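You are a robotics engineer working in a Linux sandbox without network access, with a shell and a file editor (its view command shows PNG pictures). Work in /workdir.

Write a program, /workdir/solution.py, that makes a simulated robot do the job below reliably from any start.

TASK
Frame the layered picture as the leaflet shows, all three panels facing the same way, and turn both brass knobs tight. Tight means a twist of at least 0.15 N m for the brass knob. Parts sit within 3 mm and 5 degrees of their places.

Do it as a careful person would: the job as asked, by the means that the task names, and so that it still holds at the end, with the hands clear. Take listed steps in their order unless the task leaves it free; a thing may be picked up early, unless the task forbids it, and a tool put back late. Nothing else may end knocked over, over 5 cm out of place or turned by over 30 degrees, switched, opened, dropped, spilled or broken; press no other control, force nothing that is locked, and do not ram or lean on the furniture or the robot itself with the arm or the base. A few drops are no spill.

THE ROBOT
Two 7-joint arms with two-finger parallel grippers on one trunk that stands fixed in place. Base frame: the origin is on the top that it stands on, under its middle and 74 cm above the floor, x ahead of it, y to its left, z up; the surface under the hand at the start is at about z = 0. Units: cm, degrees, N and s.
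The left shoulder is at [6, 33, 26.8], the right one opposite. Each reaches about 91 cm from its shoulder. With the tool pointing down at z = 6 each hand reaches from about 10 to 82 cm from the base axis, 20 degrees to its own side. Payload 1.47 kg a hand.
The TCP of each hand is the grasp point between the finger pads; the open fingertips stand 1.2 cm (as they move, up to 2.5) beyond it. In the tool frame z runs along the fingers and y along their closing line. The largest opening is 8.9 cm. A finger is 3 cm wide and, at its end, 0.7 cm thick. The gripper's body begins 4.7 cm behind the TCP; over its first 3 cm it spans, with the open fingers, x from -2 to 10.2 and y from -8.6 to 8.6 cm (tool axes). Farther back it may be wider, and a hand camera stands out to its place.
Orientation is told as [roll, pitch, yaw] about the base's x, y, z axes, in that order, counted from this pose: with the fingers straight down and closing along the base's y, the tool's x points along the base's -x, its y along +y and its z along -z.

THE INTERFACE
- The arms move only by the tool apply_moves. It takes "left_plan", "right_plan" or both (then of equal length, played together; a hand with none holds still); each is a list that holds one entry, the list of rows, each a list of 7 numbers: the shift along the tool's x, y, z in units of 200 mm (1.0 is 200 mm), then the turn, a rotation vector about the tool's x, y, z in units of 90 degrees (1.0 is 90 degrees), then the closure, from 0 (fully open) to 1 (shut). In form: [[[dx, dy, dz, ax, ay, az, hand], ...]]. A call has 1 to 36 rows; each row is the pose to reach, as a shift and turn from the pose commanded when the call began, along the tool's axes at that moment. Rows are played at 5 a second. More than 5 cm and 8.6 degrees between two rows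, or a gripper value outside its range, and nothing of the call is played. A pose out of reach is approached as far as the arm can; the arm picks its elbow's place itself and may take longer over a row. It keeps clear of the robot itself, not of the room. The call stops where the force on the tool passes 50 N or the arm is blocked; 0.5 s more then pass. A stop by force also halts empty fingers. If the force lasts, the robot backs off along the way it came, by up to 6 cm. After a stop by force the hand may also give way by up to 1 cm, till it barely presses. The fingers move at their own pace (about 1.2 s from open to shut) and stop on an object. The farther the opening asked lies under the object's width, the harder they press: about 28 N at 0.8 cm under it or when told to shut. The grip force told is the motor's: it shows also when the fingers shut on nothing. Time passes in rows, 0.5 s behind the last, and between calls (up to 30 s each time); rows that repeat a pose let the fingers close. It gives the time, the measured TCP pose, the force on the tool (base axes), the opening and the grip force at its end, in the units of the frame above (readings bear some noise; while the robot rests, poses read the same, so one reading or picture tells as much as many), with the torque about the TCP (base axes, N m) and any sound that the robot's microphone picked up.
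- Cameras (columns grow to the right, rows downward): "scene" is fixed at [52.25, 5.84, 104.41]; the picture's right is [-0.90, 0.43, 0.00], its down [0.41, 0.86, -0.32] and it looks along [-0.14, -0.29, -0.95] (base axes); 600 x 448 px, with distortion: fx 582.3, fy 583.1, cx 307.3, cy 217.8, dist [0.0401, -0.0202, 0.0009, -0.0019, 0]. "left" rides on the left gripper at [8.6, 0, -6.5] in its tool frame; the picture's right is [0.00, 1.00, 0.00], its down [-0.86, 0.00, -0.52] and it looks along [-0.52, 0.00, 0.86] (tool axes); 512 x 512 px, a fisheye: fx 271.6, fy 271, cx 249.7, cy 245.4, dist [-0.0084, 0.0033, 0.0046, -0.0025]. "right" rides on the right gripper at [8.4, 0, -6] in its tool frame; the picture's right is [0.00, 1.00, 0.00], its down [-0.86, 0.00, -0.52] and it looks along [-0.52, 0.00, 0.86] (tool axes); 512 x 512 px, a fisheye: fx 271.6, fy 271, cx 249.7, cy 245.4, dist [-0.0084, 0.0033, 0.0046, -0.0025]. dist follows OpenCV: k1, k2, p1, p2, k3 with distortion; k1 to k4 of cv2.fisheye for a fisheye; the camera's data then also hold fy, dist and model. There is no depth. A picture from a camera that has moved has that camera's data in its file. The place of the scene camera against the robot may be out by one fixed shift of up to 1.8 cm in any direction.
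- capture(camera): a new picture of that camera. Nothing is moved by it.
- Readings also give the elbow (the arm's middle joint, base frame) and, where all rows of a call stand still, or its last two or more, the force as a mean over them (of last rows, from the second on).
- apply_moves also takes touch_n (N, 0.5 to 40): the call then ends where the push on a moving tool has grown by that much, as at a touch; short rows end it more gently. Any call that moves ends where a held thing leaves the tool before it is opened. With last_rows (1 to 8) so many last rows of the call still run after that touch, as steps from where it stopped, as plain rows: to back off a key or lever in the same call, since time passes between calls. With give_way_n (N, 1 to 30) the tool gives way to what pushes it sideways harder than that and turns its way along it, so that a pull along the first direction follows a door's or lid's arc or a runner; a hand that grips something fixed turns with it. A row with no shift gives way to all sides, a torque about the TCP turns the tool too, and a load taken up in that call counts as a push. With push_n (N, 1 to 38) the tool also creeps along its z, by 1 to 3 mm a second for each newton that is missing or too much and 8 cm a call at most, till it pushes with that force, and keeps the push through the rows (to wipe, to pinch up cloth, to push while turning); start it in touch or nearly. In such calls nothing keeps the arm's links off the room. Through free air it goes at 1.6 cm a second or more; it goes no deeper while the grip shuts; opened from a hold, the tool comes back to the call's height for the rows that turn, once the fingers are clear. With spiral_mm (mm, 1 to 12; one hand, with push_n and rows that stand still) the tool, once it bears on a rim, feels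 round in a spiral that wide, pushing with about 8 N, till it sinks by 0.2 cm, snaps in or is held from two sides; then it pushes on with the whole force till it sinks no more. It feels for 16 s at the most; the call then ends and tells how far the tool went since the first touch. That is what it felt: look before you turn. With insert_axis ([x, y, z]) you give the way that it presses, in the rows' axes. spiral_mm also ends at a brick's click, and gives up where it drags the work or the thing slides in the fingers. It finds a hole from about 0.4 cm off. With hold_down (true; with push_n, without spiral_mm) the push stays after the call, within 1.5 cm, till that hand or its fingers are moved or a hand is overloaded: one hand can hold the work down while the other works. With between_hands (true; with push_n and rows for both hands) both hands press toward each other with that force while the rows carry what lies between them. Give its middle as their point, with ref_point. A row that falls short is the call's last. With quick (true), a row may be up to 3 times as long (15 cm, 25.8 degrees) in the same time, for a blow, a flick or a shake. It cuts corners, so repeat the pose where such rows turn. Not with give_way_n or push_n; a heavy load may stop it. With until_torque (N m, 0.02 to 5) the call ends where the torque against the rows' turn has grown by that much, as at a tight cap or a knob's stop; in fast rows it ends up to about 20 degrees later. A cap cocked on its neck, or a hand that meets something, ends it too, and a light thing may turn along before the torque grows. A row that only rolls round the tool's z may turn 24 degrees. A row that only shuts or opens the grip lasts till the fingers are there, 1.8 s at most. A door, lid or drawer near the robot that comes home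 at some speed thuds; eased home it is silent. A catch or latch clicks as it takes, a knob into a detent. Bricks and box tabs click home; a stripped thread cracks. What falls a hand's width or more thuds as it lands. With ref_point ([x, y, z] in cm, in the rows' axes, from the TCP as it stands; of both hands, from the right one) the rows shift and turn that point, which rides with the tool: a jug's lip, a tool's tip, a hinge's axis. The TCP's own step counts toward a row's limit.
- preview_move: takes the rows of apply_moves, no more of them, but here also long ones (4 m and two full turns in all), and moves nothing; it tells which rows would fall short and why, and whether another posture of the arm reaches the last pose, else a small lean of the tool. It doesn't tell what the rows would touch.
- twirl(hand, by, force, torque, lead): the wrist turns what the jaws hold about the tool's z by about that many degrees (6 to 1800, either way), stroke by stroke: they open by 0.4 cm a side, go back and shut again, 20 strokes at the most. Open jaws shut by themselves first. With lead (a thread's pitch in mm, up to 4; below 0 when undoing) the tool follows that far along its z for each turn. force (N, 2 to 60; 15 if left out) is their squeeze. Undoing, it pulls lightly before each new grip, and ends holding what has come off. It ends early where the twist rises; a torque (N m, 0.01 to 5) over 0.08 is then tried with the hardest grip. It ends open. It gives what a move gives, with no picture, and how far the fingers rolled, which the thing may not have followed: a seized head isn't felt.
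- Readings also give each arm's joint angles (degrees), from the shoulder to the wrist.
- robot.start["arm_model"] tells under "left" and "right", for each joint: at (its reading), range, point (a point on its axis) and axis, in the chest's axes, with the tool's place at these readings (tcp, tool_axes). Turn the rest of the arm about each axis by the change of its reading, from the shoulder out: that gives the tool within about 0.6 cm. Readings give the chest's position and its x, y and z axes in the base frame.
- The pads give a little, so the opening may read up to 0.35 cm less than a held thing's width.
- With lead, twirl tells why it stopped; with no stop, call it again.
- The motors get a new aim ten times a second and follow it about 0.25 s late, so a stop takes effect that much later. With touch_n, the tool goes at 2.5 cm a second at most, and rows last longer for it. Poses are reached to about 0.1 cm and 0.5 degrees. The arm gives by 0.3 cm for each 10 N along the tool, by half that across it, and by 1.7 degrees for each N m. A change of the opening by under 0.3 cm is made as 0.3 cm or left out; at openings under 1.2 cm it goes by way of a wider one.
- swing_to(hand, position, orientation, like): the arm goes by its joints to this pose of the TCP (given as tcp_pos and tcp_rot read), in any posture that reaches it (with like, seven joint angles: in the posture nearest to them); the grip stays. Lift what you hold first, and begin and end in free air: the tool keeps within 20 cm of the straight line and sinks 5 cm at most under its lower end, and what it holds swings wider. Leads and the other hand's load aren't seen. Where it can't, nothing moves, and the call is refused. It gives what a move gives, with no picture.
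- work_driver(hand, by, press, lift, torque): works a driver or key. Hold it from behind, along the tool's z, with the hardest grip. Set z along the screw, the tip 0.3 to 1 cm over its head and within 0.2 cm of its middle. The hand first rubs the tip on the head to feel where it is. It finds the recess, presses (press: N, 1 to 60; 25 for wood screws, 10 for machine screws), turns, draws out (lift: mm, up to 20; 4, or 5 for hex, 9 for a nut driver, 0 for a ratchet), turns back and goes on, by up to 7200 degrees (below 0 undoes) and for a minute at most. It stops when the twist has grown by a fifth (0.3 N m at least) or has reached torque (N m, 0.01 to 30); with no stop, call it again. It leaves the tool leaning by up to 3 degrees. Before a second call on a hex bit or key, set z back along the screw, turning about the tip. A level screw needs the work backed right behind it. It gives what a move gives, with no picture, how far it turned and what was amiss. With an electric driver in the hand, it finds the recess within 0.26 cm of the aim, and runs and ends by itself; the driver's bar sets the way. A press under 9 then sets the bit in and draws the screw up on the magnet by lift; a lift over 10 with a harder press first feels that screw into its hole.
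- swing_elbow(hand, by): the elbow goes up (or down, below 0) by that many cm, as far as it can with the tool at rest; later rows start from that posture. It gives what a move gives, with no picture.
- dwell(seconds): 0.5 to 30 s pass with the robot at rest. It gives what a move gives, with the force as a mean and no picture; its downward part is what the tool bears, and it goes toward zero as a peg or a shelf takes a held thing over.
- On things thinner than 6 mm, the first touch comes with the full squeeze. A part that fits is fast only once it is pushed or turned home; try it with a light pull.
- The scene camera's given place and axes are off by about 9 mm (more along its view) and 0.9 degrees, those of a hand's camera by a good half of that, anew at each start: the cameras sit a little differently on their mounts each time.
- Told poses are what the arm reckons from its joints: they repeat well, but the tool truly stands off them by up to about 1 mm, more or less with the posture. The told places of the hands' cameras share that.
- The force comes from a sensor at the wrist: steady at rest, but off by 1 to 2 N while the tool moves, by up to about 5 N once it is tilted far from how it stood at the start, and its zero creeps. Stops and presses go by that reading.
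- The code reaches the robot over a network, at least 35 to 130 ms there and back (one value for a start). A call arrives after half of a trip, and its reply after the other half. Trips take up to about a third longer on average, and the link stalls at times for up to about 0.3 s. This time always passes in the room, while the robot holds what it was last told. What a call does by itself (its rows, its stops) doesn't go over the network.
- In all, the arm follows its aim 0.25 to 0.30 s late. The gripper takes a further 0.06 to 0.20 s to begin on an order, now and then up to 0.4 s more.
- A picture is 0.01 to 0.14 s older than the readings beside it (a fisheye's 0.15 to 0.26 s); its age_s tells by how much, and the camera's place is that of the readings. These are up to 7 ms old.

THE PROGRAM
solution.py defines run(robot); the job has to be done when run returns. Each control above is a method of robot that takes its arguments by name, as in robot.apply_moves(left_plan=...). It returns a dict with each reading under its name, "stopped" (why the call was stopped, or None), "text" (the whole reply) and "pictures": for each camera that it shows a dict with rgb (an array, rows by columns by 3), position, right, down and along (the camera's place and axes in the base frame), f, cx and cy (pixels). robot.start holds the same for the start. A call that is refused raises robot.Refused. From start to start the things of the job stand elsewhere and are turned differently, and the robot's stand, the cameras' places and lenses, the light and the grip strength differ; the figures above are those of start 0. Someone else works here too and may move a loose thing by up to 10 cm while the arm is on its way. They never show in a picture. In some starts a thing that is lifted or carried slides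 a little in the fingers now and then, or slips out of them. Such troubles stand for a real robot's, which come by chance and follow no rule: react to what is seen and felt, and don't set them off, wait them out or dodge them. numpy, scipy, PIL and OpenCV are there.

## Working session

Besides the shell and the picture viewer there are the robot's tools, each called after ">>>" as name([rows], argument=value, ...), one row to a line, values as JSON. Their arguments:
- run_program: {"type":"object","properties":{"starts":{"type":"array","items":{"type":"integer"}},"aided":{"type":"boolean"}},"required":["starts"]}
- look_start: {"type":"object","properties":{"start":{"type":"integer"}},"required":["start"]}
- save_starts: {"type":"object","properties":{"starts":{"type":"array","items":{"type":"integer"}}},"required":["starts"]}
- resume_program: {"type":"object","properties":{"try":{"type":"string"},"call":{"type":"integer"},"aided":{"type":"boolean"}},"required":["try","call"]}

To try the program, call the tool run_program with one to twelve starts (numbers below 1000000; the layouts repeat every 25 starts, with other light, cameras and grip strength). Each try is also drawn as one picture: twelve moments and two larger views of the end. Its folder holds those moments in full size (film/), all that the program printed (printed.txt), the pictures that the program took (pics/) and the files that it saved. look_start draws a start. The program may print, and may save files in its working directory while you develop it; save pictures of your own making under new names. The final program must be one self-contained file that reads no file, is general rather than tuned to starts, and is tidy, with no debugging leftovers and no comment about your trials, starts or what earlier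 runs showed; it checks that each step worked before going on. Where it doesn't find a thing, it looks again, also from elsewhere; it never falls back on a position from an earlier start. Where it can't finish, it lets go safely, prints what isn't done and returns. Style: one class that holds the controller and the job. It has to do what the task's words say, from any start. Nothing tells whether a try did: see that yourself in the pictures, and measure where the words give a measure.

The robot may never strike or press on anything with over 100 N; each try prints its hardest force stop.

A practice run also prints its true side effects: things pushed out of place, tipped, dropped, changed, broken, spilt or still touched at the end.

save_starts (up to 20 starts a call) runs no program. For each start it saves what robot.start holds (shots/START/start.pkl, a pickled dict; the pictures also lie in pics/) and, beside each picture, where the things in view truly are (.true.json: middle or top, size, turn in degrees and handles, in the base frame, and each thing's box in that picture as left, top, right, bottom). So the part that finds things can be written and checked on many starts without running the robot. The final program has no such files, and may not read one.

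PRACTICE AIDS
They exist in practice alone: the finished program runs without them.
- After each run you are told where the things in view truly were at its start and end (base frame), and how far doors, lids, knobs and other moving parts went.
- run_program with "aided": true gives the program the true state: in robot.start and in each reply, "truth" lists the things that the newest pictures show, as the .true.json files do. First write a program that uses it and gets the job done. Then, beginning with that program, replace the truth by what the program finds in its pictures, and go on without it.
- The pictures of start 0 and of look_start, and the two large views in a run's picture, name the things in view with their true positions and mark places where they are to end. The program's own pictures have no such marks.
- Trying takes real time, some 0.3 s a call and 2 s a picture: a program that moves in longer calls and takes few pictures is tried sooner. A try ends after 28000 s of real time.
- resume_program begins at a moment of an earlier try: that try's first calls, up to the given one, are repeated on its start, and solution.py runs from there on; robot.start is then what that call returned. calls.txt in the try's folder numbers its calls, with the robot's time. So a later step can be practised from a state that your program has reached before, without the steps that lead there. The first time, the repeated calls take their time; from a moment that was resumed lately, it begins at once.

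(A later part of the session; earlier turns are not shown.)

```bash
cd /workdir && ls && wc -l src/*.py dev/*.py && cat build.sh && cat src/1_base.py
```

```text
build.sh
dev
lg.sh
mont.py
pics
runs
shots
show.py
solution.py
src
start0
t.py
t2.py
t3.py
t4.py
t5.py
t6.py
t7.py
t8.py
t9.py
tab.py
tk.py
tp.py
v
   700 src/1_base.py
   339 src/2_motion.py
   323 src/3_vision.py
   163 src/4_job.py
   316 src/5_skills.py
    35 dev/ba.py
    93 dev/debug.py
    17 dev/e1.py
    20 dev/e2.py
    19 dev/e3.py
    19 dev/e4.py
    11 dev/e5.py
    23 dev/e6.py
    12 dev/e7.py
     9 dev/ed.py
   112 dev/meas.py
    30 dev/off.py
   108 dev/survey_only.py
     7 dev/t9.py
    88 dev/x0.py
  2444 total
#!/bin/bash
# build.sh final | dev [try call] [experiment file]
cd /workdir; cat src/[1-9]*.py > solution.py
if [ "$1" != final ]; then cat dev/debug.py >> solution.py; fi
if [ -n "$2" ]; then sed -i "s/^RESUME = None/RESUME = ('$2', $3)/" solution.py; fi
if [ -n "$4" ]; then cat $4 >> solution.py; fi
python3 -c "import solution" && rm -rf __pycache__
"""Frames the layered picture: two posts, three panels, the rail and two brass knobs.

Lengths are in cm, angles in degrees, and poses are 4 x 4 matrices in the base frame.
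"""
import contextlib
import itertools
from types import SimpleNamespace as Record

import cv2
import numpy as np
from scipy.spatial.transform import Rotation

X, Y, Z = np.eye(3)


# ---------------------------------------------------------------- geometry

def unit(v):
    return v / np.maximum(np.linalg.norm(v, axis=-1, keepdims=True), 1e-9)


def shift(x=0.0, y=0.0, z=0.0):
    pose = np.eye(4)
    pose[:3, 3] = x, y, z
    return pose


def turn(axis, degrees):
    """The turn about the axis 'x', 'y' or 'z'; an array of angles gives an array of poses."""
    angle = np.radians(degrees)
    i, j = {'x': (1, 2), 'y': (2, 0), 'z': (0, 1)}[axis]
    pose = np.tile(np.eye(4), np.shape(angle) + (1, 1))
    pose[..., i, i] = pose[..., j, j] = np.cos(angle)
    pose[..., j, i] = np.sin(angle)
    pose[..., i, j] = -np.sin(angle)
    return pose


def make_pose(position, axes):
    pose = shift(*position)
    pose[:3, :3] = axes
    return pose


def pose_along(position, z_axis, x_hint):
    """The pose with the given z axis whose x axis is as near to the hint as can be."""
    z_axis = unit(z_axis)
    y_axis = unit(np.cross(z_axis, x_hint + np.array([1e-5, 2e-5, 3e-5])))
    return make_pose(position, np.column_stack([np.cross(y_axis, z_axis), y_axis, z_axis]))


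def flat_pose(x, y, z, yaw):
    return shift(x, y, z) @ turn('z', yaw)


def inverse(pose):
    return np.linalg.inv(pose)


def place(pose, points):
    return np.asarray(points, float) @ pose[:3, :3].T + pose[:3, 3]


def twist(step):
    """The pose for a shift and a rotation vector."""
    return make_pose(step[:3], Rotation.from_rotvec(step[3:], degrees=True).as_matrix())


def step_between(a, b):
    """The shift and rotation vector, in the axes of pose a, that lead to pose b."""
    change = inverse(a) @ b
    return np.r_[change[:3, 3], Rotation.from_matrix(change[:3, :3]).as_rotvec(degrees=True)]


def apart(a, b):
    """The distance and the angle between two poses."""
    step = step_between(a, b)
    return np.linalg.norm(step[:3]), np.linalg.norm(step[3:])


def angle_between(a, b):
    return np.degrees(np.arccos(np.clip(np.sum(unit(a) * unit(b), axis=-1), -1, 1)))


def ramp(value, zero, one):
    return np.clip((value - zero) / (one - zero), 0, 1)


def boxes(*ranges):
    """Boxes as rows of centre (3), axes (9) and half sizes (3), from their x, y and z ranges."""
    ranges = np.array(ranges, float).reshape(-1, 3, 2)
    axes = np.tile(np.eye(3).ravel(), (len(ranges), 1))
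    return np.hstack([ranges.mean(2), axes, np.ptp(ranges, axis=2) / 2])


def unpack(solid):
    return solid[..., :3], solid[..., 3:12].reshape(solid.shape[:-1] + (3, 3)), solid[..., 12:]


def place_boxes(pose, solid):
    """The boxes moved by a pose, or by each of an array of poses."""
    centre, axes, half = unpack(solid)
    centre = centre @ np.swapaxes(pose[..., :3, :3], -1, -2) + pose[..., None, :3, 3]
    axes = (pose[..., None, :3, :3] @ axes).reshape(centre.shape[:-1] + (9,))
    return np.concatenate([centre, axes, np.broadcast_to(half, centre.shape)], -1)


def cylinder(radius, height):
    """An upright cylinder, made up of boxes."""
    box = boxes(-0.92 * radius, 0.92 * radius, -0.39 * radius, 0.39 * radius, 0, height)
    return place_boxes(turn('z', np.arange(0, 180, 45)), box)[:, 0]


def grown(solid, by):
    return solid + np.r_[np.zeros(12), np.full(3, by)]


def corners(solid):
    centre, axes, half = unpack(solid)
    signs = np.array(list(itertools.product((-1, 1), repeat=3)))
    return centre[..., None, :] + (signs * half[..., None, :]) @ np.swapaxes(axes, -1, -2)


def lowest(solid):
    centre, axes, half = unpack(solid)
    return (centre[..., 2] - np.sum(np.abs(axes[..., 2, :]) * half, -1)).min(-1)


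def clearance(moving, fixed, enough=4.0):
    """The least gap, up to `enough`, between each set of moving boxes and the fixed boxes."""
    gaps = np.full(len(moving), float(enough))
    centre, _, half = unpack(moving)
    radius = np.linalg.norm(half, axis=-1)
    for middle, frame, size in zip(*unpack(fixed)):
        local = (centre - middle) @ frame
        outside = np.linalg.norm(np.maximum(np.abs(local) - size, 0), axis=-1)
        near = np.nonzero((outside - radius < gaps[:, None]) & (gaps[:, None] > -1))
        if not len(near[0]):
            continue
        _, axes, extent = unpack(moving[near])
        axes = frame.T @ axes
        own = np.swapaxes(axes, 1, 2)
        crossed = unit(np.cross(np.eye(3)[None, :, None], own[:, None]).reshape(-1, 9, 3) + 1e-7)
        tests = np.concatenate([np.broadcast_to(np.eye(3), own.shape), own, crossed], 1)
        gap = (np.abs(tests @ local[near][:, :, None]) - np.abs(tests @ axes) @ extent[:, :, None])
        np.minimum.at(gaps, near[0], (gap[..., 0] - np.abs(tests) @ size).max(1))
    return gaps


def hidden(points, eye, solid):
    """Which of the points lie behind or inside one of the boxes, as seen from the eye."""
    centre, _, half = unpack(solid)
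    middle = points.mean(0)
    sight = eye - middle
    share = np.clip((centre - middle) @ sight / (sight @ sight), 0, 1)
    aside = np.linalg.norm(centre - middle - share[:, None] * sight, axis=1)
    spread = np.linalg.norm(points - middle, axis=1).max()
    centre, axes, half = unpack(solid[aside < np.linalg.norm(half, axis=1) + spread * (1 - share)])
    start = (points - centre[:, None]) @ axes
    ray = (eye - points) @ axes + 1e-9
    first, second = (-half[:, None] - start) / ray, (half[:, None] - start) / ray
    enter, leave = np.minimum(first, second).max(2), np.maximum(first, second).min(2)
    return ((enter < leave) & (leave > 0) & (leave < 1)).any(0)


# ---------------------------------------------------------------- the robot's build

HANDS = ('right', 'left')
OTHER = {'right': 'left', 'left': 'right'}
SHOULDER = {'right': np.array([6.0, -33.0, 26.8]), 'left': np.array([6.0, 33.0, 26.8])}
SENSE = {'right': np.ones(7), 'left': np.array([-1.0, 1, -1, 1, -1, 1, -1])}
JOINT_LOW = np.array([-175.0, -116, -175, 27, -175, -95, -175])
JOINT_HIGH = np.array([175.0, 118, 175, 181, 175, 178, 175])
UPPER_ARM = np.array([5.25, 0, 29.3])
FOREARM = np.array([-7.75, 0, 34.25])
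WRIST_TO_TCP = np.array([-7.6, 0, 24.68])
TOOL_DOWN = turn('y', 180)
ROW_UNITS = (20, 20, 20, 90, 90, 90)
FULL_OPENING = 8.9
PAD_MIDDLE = 1.5
HAND_CAMERA = (8.6, 0, -6.7)
LINKS = (boxes((-4.8, 4.8, -7, 7, 4, 20), (-3, 9.5, -7, 7, 20, 34)),
         boxes((-11.5, 3, -8, 8, -4, 15), (-11.7, -3.8, -5, 5, 15, 37)),
         boxes((-4, 4, -6, 6, -4, 4), (-11.6, -3.6, -4, 4, -4.5, 6)))
TRUNK = np.vstack([place_boxes(shift(-0.4), cylinder(4.85, 4.3)),
                   boxes((-4.6, 4, -2.2, 2.2, 4, 7.5), (-9.8, 7.2, -2.9, 2.9, 7.2, 11)),
                   place_boxes(shift(0, 0, 10) @ turn('y', -14), boxes(-2.5, 2.5, -2, 2, 0, 90))])


def fingertip(opening):
    """How far the fingertips stand beyond the TCP."""
    return np.sqrt(30.25 - (opening / 2 - 0.9) ** 2) - 2.99


def gripper_boxes(opening):
    """The gripper in the tool frame: two pads, two fingers, four links, the body, the camera."""
    tip, side = fingertip(opening), opening / 2
    limbs = [(1.5, side, side + 0.7, tip - 4.2, tip), (1.3, side + 0.1, side + 1.35, tip - 5.4, tip - 1.1),
             (1.0, side + 0.3, side + 3.2, tip - 7.2, tip - 4.7),
             (0.9, side + 2.5, 5.35 + 0.73 * side, tip - 9.2, tip - 6.0)]
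    fingers = [(-x, x, s * y0, s * y1, z0, z1) for x, y0, y1, z0, z1 in limbs for s in (1, -1)]
    return boxes(*fingers, (-2.4, 2.4, -5.3, 5.3, -8.5, -4.7), (-3.7, 3.7, -5, 5, -19, -8.5),
                 (-5.8, -3, -1.8, 1.8, -12.2, -8.2), (3, 8, -0.6, 0.6, -12.6, -8.8),
                 (7.4, 10.8, -1.6, 1.6, -9.8, -6.0))


def link_poses(hand, joints):
    """The poses of the upper arm, the forearm, the wrist and the tool for arrays of joint angles."""
    q = np.moveaxis(np.asarray(joints, float) * SENSE[hand], -1, 0)
    upper = shift(*SHOULDER[hand]) @ turn('z', q[0]) @ turn('y', q[1]) @ turn('z', q[2])
    fore = upper @ shift(*UPPER_ARM) @ turn('y', q[3])
    wrist = fore @ shift(*FOREARM) @ turn('z', q[4]) @ turn('y', q[5])
    return upper, fore, wrist, wrist @ shift(*WRIST_TO_TCP) @ turn('z', 180 + q[6])


def arm_boxes(hand, joints):
    """The moving links: upper arm (two boxes), forearm (two) and wrist (two)."""
    return np.concatenate([place_boxes(pose, link) for pose, link in zip(link_poses(hand, joints), LINKS)], -2)


def column_boxes(hand):
    """The arm's foot, column and shoulder."""
    rest = boxes((-5.5, 5.5, -5.5, 5.5, 0, 1), (-9, 0, -2.5, 2.5, 0, 7), (-5.5, 5.5, -5.5, 5.5, 20, 32))
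    return place_boxes(shift(*SHOULDER[hand][:2]), np.vstack([cylinder(4.9, 21), rest]))


def keep_out(hand, shoulder):
    """The room round an arm's column, with this radius at the shoulder, that the robot lets no gripper into."""
    zone = np.vstack([cylinder(8.2, 10), cylinder(6.8, 22), place_boxes(shift(z=22), cylinder(shoulder, 11))])
    return place_boxes(shift(*SHOULDER[hand][:2]), zone)


def all_postures(hand, tools, step):
    """Inverse kinematics over a sweep of the last joint: the tool's index and the joint angles."""
    roll = np.arange(-168, 168.1, step)
    wrist = tools[:, None, :3, :3] @ turn('z', 180 - roll)[:, :3, :3]
    reach = tools[:, None, :3, 3] - SHOULDER[hand] - wrist @ WRIST_TO_TCP
    upper, fore = np.linalg.norm(UPPER_ARM), np.linalg.norm(FOREARM)
    bend = (np.sum(reach ** 2, -1) - upper ** 2 - fore ** 2) / (2 * upper * fore)
    index, which = np.nonzero(np.abs(bend) < 0.97)
    wrist, reach, roll = wrist[index, which], unit(reach[index, which]), roll[which]
    elbow = np.degrees(np.arccos(bend[index, which])) + angle_between(UPPER_ARM, FOREARM)
    bent = turn('y', elbow)[:, :3, :3]
    local = unit(UPPER_ARM + bent @ FOREARM)
    a, b = np.sum(reach * wrist[:, :, 2], 1), -np.sum(reach * wrist[:, :, 0], 1)
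    cosine = np.sum(local * bent[:, :, 2], 1) / np.hypot(a, b)
    keep = np.repeat(np.nonzero(np.abs(cosine) < 1)[0], 2)
    index, wrist, reach, bent, local = (v[keep] for v in (index, wrist, reach, bent, local))
    pitch = np.arctan2(b, a)[keep] + np.resize([1, -1], len(keep)) * np.arccos(cosine[keep])
    along = np.cos(pitch)[:, None] * wrist[:, :, 2] - np.sin(pitch)[:, None] * wrist[:, :, 0]

    def frame(u, v):
        normal = unit(np.cross(u, v))
        return np.stack([u, normal, np.cross(u, normal)], 2)

    arm = frame(reach, along) @ np.swapaxes(frame(local, bent[:, :, 2]), 1, 2)
    rest = np.swapaxes(arm @ bent, 1, 2) @ wrist
    lean = np.where(arm[:, 2, 0] < 0, 1, -1)
    joints = np.degrees(np.column_stack([
        np.arctan2(lean * arm[:, 1, 2], lean * arm[:, 0, 2]), lean * np.arccos(np.clip(arm[:, 2, 2], -1, 1)),
        np.arctan2(lean * arm[:, 2, 1], -lean * arm[:, 2, 0]), np.radians(elbow[keep]),
        np.arctan2(-rest[:, 0, 1], rest[:, 1, 1]), pitch, np.radians(roll[keep])]))
    joints = (joints * SENSE[hand] + 180) % 360 - 180
    inside = joint_room(joints).min(1) > 5
    return index[inside], joints[inside]


def joint_room(joints):
    return np.minimum(joints - JOINT_LOW, JOINT_HIGH - joints)


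def follow(hand, joints, tools):
    """The postures next to the given ones that reach the tool poses, and which of them do."""
    scale = np.array([20, 20, 20, 1])
    for _ in range(4):
        poses = link_poses(hand, joints[:, None] + 0.01 * np.eye(8, 7, -1))[3]
        slopes = 100 * ((poses[:, 1:] - poses[:, :1]) * scale).reshape(-1, 7, 16)
        miss = ((tools - poses[:, 0]) * scale).reshape(-1, 16, 1)
        change = np.linalg.solve(slopes @ np.swapaxes(slopes, 1, 2) + 1e-4 * np.eye(7), slopes @ miss)
        joints = joints + np.clip(change[..., 0], -15, 15)
    return joints, (np.abs(miss).max((1, 2)) < 0.1) & (joint_room(joints).min(1) > 4)


def strain(joints):
    """How awkward the postures are."""
    return ((joints[:, 2] / 50) ** 2 + 0.3 * (joints[:, 4] / 90) ** 2 + 0.5 * ramp(joints[:, 5], 20, -10)
            + np.sum(ramp(joint_room(joints), 30, 5) ** 2, 1))


def self_clearance(hand, joints, gripper):
    """The least gap that an arm, with these boxes in its tool frame, leaves to itself and its column."""
    upper, fore, wrist, tool = link_poses(hand, joints)
    gripper = place_boxes(tool, gripper)
    end = np.concatenate([place_boxes(wrist, LINKS[2]), gripper], 1)
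    return np.min([clearance(np.concatenate([place_boxes(fore, LINKS[1]), end], 1), column_boxes(hand)),
                   clearance(gripper[:, :len(gripper_boxes(0))], keep_out(hand, 6.8)),
                   clearance(place_boxes(inverse(upper), end), LINKS[0]),
                   clearance(place_boxes(inverse(fore), gripper), LINKS[1]) + 2], 0)


# ---------------------------------------------------------------- the things' shapes

# What tells a surface from its surroundings: weights of the logarithms of red, green and blue.
NONE, ANY, BLACK, PALE, BRASS, WOOD, GREEN, BLUE, PINK = range(9)
CONTRAST = np.array([[0, 0, 0], [0, 0, 0], [-0.3, -0.5, -0.2], [0.7, 0, 0.5], [0.7, 0.1, -0.8],
                     [1.0, 0.3, -0.7], [-0.6, 0.4, -0.5], [-0.7, 0, 0.7], [0.7, -1.4, 0.7]])

PLINTH_TOP = 2.8
SOCKET = 9.7
POST_HEIGHT = 12.5
STUD_TOP = 15.1
TENON = 1.5
GROOVE_PITCH = 1.4
RAIL_HEIGHT = 1.6
PANEL_HALF = 9.05
RACK_FLOOR = 1.0
RACK_TOP = 2.4
RACK_PITCH = 5.25
SLOTS = np.array([flat_pose(0, k * RACK_PITCH, RACK_FLOOR, yaw) for k in (-1, 0, 1) for yaw in (0, 180)])
PLAY = np.array([0.08, 0.15, 0, 1.0, 0.2, 0.5])
THREAD = 0.1
STROKE = 140
TIGHT_NM = 0.2
KNOB_BASE = -1.2
KNOB_PROFILE = np.array([(1.08, -1.2), (1.28, -0.94), (1.28, 0.1), (1.06, 0.58), (0.93, 0.84),
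                         (0.75, 1.04), (0.52, 1.19), (0.27, 1.27), (0, 1.3)])


def panel_top(name, x):
    """The height of a panel's upper edge along its length."""
    mean, swing, crest, wave = {'meadow': (4.9, 0.5, 0, 9.05), 'hills': (7.5, 1.3, -4.3, 13.6),
                                'sky': (12.4, 0, 0, 1)}[name]
< truncated lines 387-471 >
..., 0, panel_top(name, np.linspace(a, b, 5)).min())
              for a, b in zip(xs[::stride], xs[stride::stride])]
    ridge = np.column_stack([xs, 0 * xs, panel_top(name, xs) - 0.04])[::2] if name == 'hills' else []
    slices += [place_boxes(pose_along(a, b - a, Y), boxes(-0.2, 0.2, -1, 0, 0, np.linalg.norm(b - a)))
               for a, b in zip(ridge, ridge[1:])]
    return Record(solid=np.vstack(slices), edges=np.vstack(rows))


def leaflet_shape():
    lean, sheet = shift(0, -9.7, 0.4) @ turn('x', -30), (-21, 21, 0, 0.2, 0, 30.2)
    rows = box_edges(sheet, PALE, NONE, 3)
    rows[:, :12] = (rows[:, :12].reshape(-1, 3) @ lean[:3, :3].T).reshape(-1, 12)
    rows[:, :3] += lean[:3, 3]
    prop = boxes((-19, 19, -9, 9.7, 0, 0.5), (-17, 17, -2, 9, 0, 12), (-17, 17, 3.5, 7, 12, 22))
    return Record(solid=np.vstack([place_boxes(lean, boxes(sheet)), prop]), edges=rows)


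def stand_shape(base, block):
    return Record(solid=boxes(base, block), edges=np.vstack(
        [box_edges(base, BRASS, NONE, 1.5, top=PALE), box_edges(block, NONE, NONE, 1.5, -Z, PALE)]))


def round_edges(kind, eye):
    """The outlines of the round shapes, which depend on where they are seen from."""
    if kind == 'post':
        side = unit(np.cross(Z, eye))
        far, top = np.cross(Z, side), STUD_TOP * Z
        return [edge(0.3 * s + (POST_HEIGHT + 0.2) * Z, 0.3 * s + top - 0.2 * Z, s - far, s + far,
                     BRASS, NONE, 0.45, 2) for s in (side, -side)] + [
            edge(top + 0.24 * s - 0.05 * side, top + 0.24 * s + 0.05 * side, Z, s, BRASS, NONE, 1, 10)
            for s in (far, -far)]
    if kind != 'knob':
        return []
    frame = pose_along(np.zeros(3), eye, X)
    sight, out = frame[:3, 2], unit(place(frame, circle(0, 0, 1, 32)))
    normal = unit(out + sight * 1.25 / np.linalg.norm(eye))
    radial = unit(normal * (1, 1, 0))
    extent = np.column_stack([np.sum(normal * radial, 1), normal[:, 2]]) @ KNOB_PROFILE.T
    radius, height = KNOB_PROFILE[extent.argmax(1)].T
    outline = np.hstack([radial * radius[:, None] + Z * height[:, None], np.cross(sight, out),
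                         normal + sight, normal - sight, np.tile([BRASS, NONE, 0.3], (len(out), 1))])
    return [outline] + ([hole_edges(circle(0, KNOB_BASE, 0.33)[::-1], -Z, ANY, weight=1)]
                        if sight[2] < -0.45 else [])


PANELS = ('meadow', 'hills', 'sky')
STEPS = ('post', 'post', *PANELS, 'rail', 'knob', 'knob')
SHAPES = {
    'plinth': plinth_shape(), 'post': post_shape(), 'rail': rail_shape(), 'leaflet': leaflet_shape(),
    'meadow': panel_shape('meadow', GREEN), 'hills': panel_shape('hills', BLUE), 'sky': panel_shape('sky', PINK),
    'knob': Record(solid=boxes((-1.15, 1.15, -1.15, 1.15, KNOB_BASE, 0.3), (-0.7, 0.7, -0.7, 0.7, 0, 1.15)),
                   edges=np.zeros((0, 15))),
    'board': stand_shape((-12.5, 12.5, -11, 11, 0, 0.8), (-7.5, 7.5, 4.25, 9.75, 0.8, 2.6)),
    'rack': stand_shape((-10.75, 10.75, -8, 8, 0, RACK_FLOOR), (-10, 10, -7.25, 7.25, RACK_FLOOR, RACK_TOP)),
}


def new_thing(kind, pose, base=None):
    """A thing may sit in a base, or be in a hand, which holds it at a pose in the tool frame."""
    return Record(kind=kind, pose=pose, base=base, hand=None, hold=None, misses=0, failed=[],
                  tight=False, done=False)


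def in_rack(thing):
    return thing.base is not None and thing.base.kind == 'rack'


def slot_of(panel):
    """The pose that a panel in the rack has if it stands upright."""
    return min(panel.base.pose @ SLOTS, key=lambda pose: sum(apart(pose, panel.pose)))


def solid_of(thing):
    return place_boxes(thing.pose, SHAPES[thing.kind].solid)


def middle_of(thing):
    points = corners(SHAPES[thing.kind].solid).reshape(-1, 3)
    return place(thing.pose, (points.min(0) + points.max(0)) / 2)


# ---------------------------------------------------------------- grasps

SPINS = turn('z', np.arange(0, 360, 30))


def new_grasp(point, side, lean, depth, width, cost, slide=0.0, exact=True, spare=1.4):
    """A grasp from above, turned by `side` and leaned about the closing line, whose fingertips
    stand `depth` beyond the point. Its pose is the tool's in the frame of the thing. Only an exact
    one will do for fitting the thing into the frame."""
    pose = (shift(*point) @ turn('z', side) @ TOOL_DOWN @ turn('y', lean)
            @ shift(slide, 0, depth - fingertip(width)))
    return Record(pose=pose, width=width, opening=width + spare, cost=cost, exact=exact,
                  solid=np.vstack([gripper_boxes(width + spare), gripper_boxes(width)[:2]]))


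def post_grasps():
    for side, lean, height in itertools.product((0, 90, 180, 270), range(-105, 106, 15), (10.5, 8.5, 6)):
        width = 2.0 if side % 180 else 4.6
        cost = abs(lean) / 150 + 0.6 * (lean > 20) + 0.2 * (width < 3) + 0.1 * abs(height - 9)
        yield new_grasp((0.2, 0, height), side, lean, 1.5, width, cost)
        if abs(lean) >= 30 and width > 3:
            depth = (0.7 - 1.5 * abs(np.cos(np.radians(lean)))) / abs(np.sin(np.radians(lean)))
            yield new_grasp((0.2, 0, height), side, lean, depth, width, cost + 0.8 - 0.4 * depth)
    # Where it lies close to something, the fingertips take it wherever there is room.
    for side, lean, height, depth in itertools.product((0, 90, 180, 270), (-105, -90, -75, 75, 90, 105),
                                                       np.arange(1, 12, 1.5), (-0.3, 0, 0.6)):
        yield new_grasp((0.2, 0, height), side, lean, depth, 2.0 if side % 180 else 4.6,
                        5 + abs(height - 6) / 2 - 2 * depth, exact=False, spare=0.7)


def panel_grasps(name):
    """A panel's pose in the fingers can be seen only if the camera looks at its end from outside."""
    for side, lean, x, overlap in itertools.product((0, 180), range(-50, 51, 10), np.arange(-6, 6.1, 0.75), (1.5, 2.7)):
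        cost = abs(lean) / 40 + abs(x) / 4 + 0.8 * (2.7 - overlap)
        grasp = new_grasp((x, 0, panel_top(name, x) - overlap + 1), side, lean, 1.0, 0.4, cost, spare=0.9)
        grasp.exact = abs(place(grasp.pose, HAND_CAMERA)[0]) > PANEL_HALF + 1.5
        yield grasp


def rail_grasps():
    for side, lean, x in itertools.product((0, 180), range(-45, 46, 15), (0, -2, 2, -4, 4, -6, 6)):
        depth = (0.5 - 1.5 * abs(np.sin(np.radians(lean)))) / np.cos(np.radians(lean))
        yield new_grasp((x, 0, 0), side, lean, depth, 4.6, abs(lean) / 40 + abs(x) / 4)
        yield new_grasp((1.3 * x, 0, 0), side, lean, depth - 0.6, 4.6, 5 + abs(lean) / 20 + abs(x) / 2, spare=0.7)


def knob_grasps():
    """The more of the knob's fluted side lies well within the pads, the better."""
    yield new_grasp((0, 0, -0.9), 0, 0, 0, 2.55, 0)
    flute = np.linspace(-0.94, 0.1, 7)[:, None] * Z
    for lean, slide, depth in itertools.product(range(-165, 181, 15), (-0.8, -0.4, 0, 0.4, 0.8), (0.1, 0.4, 0.75)):
        grasp = new_grasp((0, 0, -0.5), 0, lean, depth, 2.55, 0, slide, False)
        x, _, z = place(inverse(grasp.pose), flute).T
        cover = ramp(np.minimum(fingertip(2.55) - z, 1.5 - np.abs(x)), 0, 0.5).mean()
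        grasp.cost = 0.5 + abs(slide) / 2 + 4 * (1 - cover)
        if cover > 0.35:
            yield grasp
    # In a tight corner it is taken like a ball, from any side; most finely graded from above.
    sides = itertools.product((-60, -30, 30, 60, 90), range(-165, 181, 15), [0], ((0, 0.8), (0, 0.35), (-0.7, 0.5), (0.7, 0.5)))
    above = itertools.product((-8, 0, 8), range(-40, 41, 8), range(0, 30, 5), ((-0.75, 0.35), (0.75, 0.35)))
    for tilt, lean, spin, (slide, depth) in (*sides, *above):
        grasp = new_grasp((0, 0, 0), 0, lean, depth, 2.75, 7 + abs(slide) - 2 * depth, slide, False, 0.8)
        grasp.pose = flat_pose(0, 0, -0.15, spin) @ turn('x', tilt) @ grasp.pose
        yield grasp


def usable_grasps(kind, grasps):
    """Those of the grasps in which only the fingers are near the thing."""
    grasps = list(grasps)
    bodies = np.array([place_boxes(grasp.pose, grasp.solid[8:13]) for grasp in grasps])
    return list(itertools.compress(grasps, clearance(bodies, SHAPES[kind].solid) > 0.5))


GRASPS = {kind: usable_grasps(kind, grasps) for kind, grasps in [
    ('post', post_grasps()), ('rail', rail_grasps()), ('knob', knob_grasps()),
    *[(name, panel_grasps(name)) for name in PANELS]]}


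def new_spot(base, poses, depth=0.0, drops=(0,), costs=0.0, final=False):
    """A place for a thing: the poses it may have there, in the frame of a base or of the room, how
    deep it sits, the heights from which it may be let go, and what speaks against each pose."""
    return Record(base=base, poses=[shift(z=drop) @ pose for drop in drops for pose in poses], depth=depth,
                  drops=np.repeat(drops, len(poses)), final=final,
                  costs=(2 * np.sqrt(drops)[:, None] + np.broadcast_to(costs, len(poses))).ravel())


def knob_spot(ground, tilt):
    """A place on the ground for a knob whose axis is to rest at this tilt. If it is set down
    somewhat askew, it settles by itself."""
    askew = np.array([0, 15, 30] * 2)
    poses = [ground @ shift(z=(KNOB_PROFILE @ (abs(tilted[0, 2]), -tilted[2, 2])).max()) @ spin @ tilted
             for tilted in turn('y', (tilt + askew) * np.repeat([1, -1], 3)) for spin in SPINS]
    return new_spot(None, poses, costs=np.repeat(askew / 40, len(SPINS)))


def spot_pose(spot, pose):
    return pose if spot.base is None else spot.base.pose @ pose


def cheapest(options, complaint):
    if not options:
        raise RuntimeError(complaint)
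    return min(options, key=lambda option: option.cost)


def way_out(tools, depth):
    """The poses through which the tool leaves with a thing that sits so deep: up, then away."""
    risen = shift(z=depth + 0.7) @ tools
    return risen, shift(z=4) @ risen if depth else risen @ shift(z=-6)


# ---------------------------------------------------------------- pictures

# Where the survey looks from: hand, distance and bearing from its shoulder, height, turn of the tool.
SURVEY = (('right', 46, -48, 40, -40), ('left', 46, -50, 40, 0), ('left', 34, -60, 40, 60),
          ('left', 34, -35, 40, 30), ('right', 60, -38, 36, 0), ('right', 60, -15, 36, 0),
          ('right', 36, -25, 40, 100), ('right', 42, 25, 40, 0), ('right', 32, 0, 40, -30))
CELL = 0.5
GRID = np.stack(np.meshgrid(np.arange(-25, 105, CELL), np.arange(-105, 45, CELL)), -1).astype(np.float32)

# How far a fit may move a thing: three shifts and three turns, as standard deviations.
LOOSE = (1.0, 1.0, 0.6, 8.0, 8.0, 10.0)
FLAT = (1.5, 1.5, 0.01, 0.02, 0.02, 10.0)
GRIPPED = (0.8, 0.05, 0.8, 1.0, 8.0, 1.0)
LEVEL = (0.5, 0.08, 0.01, 1.0, 0.05, 1.0)
SLOTTED = (0.08, 0.04, 0.01, 1.5, 0.03, 0.2)
KNOWN = (0.07, 0.07, 0.05, 0.3, 0.4, 0.3)


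def project(lens, camera, points):
    """The pixels at which a fisheye camera at the given pose sees the points."""
    local = (points - camera[:3, 3].astype(points.dtype)) @ camera[:3, :3].astype(points.dtype)
    aside = np.hypot(local[..., 0], local[..., 1]) + 1e-9
    angle = np.minimum(np.arctan2(aside, local[..., 2]), 1.4)
    k, square = [float(v) for v in lens['dist']], angle * angle
    scale = angle * (1 + square * (k[0] + square * (k[1] + square * (k[2] + square * k[3])))) / aside
    return np.stack([lens['cx'] + lens['f'] * scale * local[..., 0],
                     lens['cy'] + lens['fy'] * scale * local[..., 1]], -1)


def sample(image, pixels, how=cv2.INTER_LINEAR):
    """The image's values at a list or a table of pixels; 0 outside."""
    values = cv2.remap(image, np.array(pixels, np.float32, ndmin=3), None, how)
    return values[0] if pixels.ndim == 2 else values


def materials(rgb):
    """How much each pixel looks like each material, with the table top as the colour reference."""
    image = cv2.GaussianBlur(rgb.astype(np.float32), (0, 0), 0.8) + 4
    r, g, b = np.moveaxis(image, 2, 0)
    top = (g * g > 1.22 * r * b) & (g > b) & (g > r) & (r > 0.55 * g) & (b > 0.6 * g) & (g > 45)
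    tone = np.log(image / (np.percentile(image[top], 65, axis=0) if top.sum() > 500 else (118, 145, 122)))
    light, red, blue = tone[..., 1], tone[..., 0] - tone[..., 1], tone[..., 2] - tone[..., 1]
    table = ramp(np.hypot(red, blue), 0.13, 0.07) * ramp(light, -1.25, -0.95)
    floor = ramp(red, 0.33, 0.39) * ramp(np.abs(blue), 0.12, 0.08) * ramp(light, -1.2, -1.0)
    grey = ramp(blue, 0.08, 0.12) * ramp(red, 0.36, 0.3) * ramp(light, -0.15, -0.35)
    found = dict(
        table=table, floor=floor,
        black=np.maximum(grey, ramp(light, -0.8, -1.05) * (1 - table) * (1 - floor))
        * ramp(blue, 0.4, 0.3) * ramp(blue, -0.45, -0.3),
        pale=ramp(np.abs(red - 0.26), 0.11, 0.07) * ramp(np.abs(blue - 0.05), 0.12, 0.08) * ramp(light, -0.4, -0.2),
        wood=ramp(red, 0.27, 0.33) * ramp(blue, -0.08, -0.14) * ramp(blue, -0.48, -0.38) * ramp(light, -1.2, -1),
        brass=ramp(red, 0.15, 0.27) * ramp(red, 0.85, 0.75) * ramp(blue, -0.35, -0.45),
        meadow=ramp(red, 0.3, 0.2) * ramp(blue, -0.25, -0.4),
        hills=ramp(blue, 0.35, 0.5),
        sky=ramp(red, 0.42, 0.5) * ramp(blue, 0.06, 0.12))
    return {name: (255 * share).astype(np.uint8) for name, share in found.items()}


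def patch_kernel(patches, yaw, cell):
    """A filter that sums the weighted means over rectangles (weight, x, y, length, width)."""
    reach = int(max(np.hypot(abs(x) + a / 2, abs(y) + b / 2) for _, x, y, a, b in patches) / cell) + 1
    steps = np.arange(-reach, reach + 1) * cell
    local = np.stack(np.meshgrid(steps, steps), -1) @ turn('z', yaw)[:2, :2]
    kernel = np.zeros(local.shape[:2], np.float32)
    for weight, x, y, length, width in patches:
        inside = ramp((np.abs(local - (x, y)) - (length / 2, width / 2)).max(-1), cell / 2, -cell / 2)
        kernel += weight * inside / inside.sum()
    return kernel


def framed(length, width, rim=1.5, weight=0.6):
    """A rectangle that counts for a match, within a frame that counts against it."""
    x, y = (length + rim) / 2 + 0.5, (width + rim) / 2 + 0.5
    return [(1, 0, 0, length, width)] + [patch for s in (1, -1) for patch in (
        (-weight / 4, s * x, 0, rim, width), (-weight / 4, 0, s * y, length, rim))]


def best_matches(layers, yaws, least, count, thin=1, spacing=3.0):
    """The best places (x, y, yaw) for patterns of patches on plan maps."""
    grid = GRID[::thin, ::thin]
    scores = np.array([sum(cv2.filter2D(plan[::thin, ::thin], -1, patch_kernel(patches, yaw, CELL * thin),
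                                        borderType=cv2.BORDER_CONSTANT) for plan, patches in layers)
                       for yaw in yaws])
    best, which = scores.max(0), scores.argmax(0)
    found = []
    while len(found) < count and best.max() > least:
        cell = np.unravel_index(best.argmax(), best.shape)
        found.append((*grid[cell].astype(float), yaws[which[cell]]))
        best[np.linalg.norm(grid - grid[cell], axis=-1) < spacing] = -1
    return found
```

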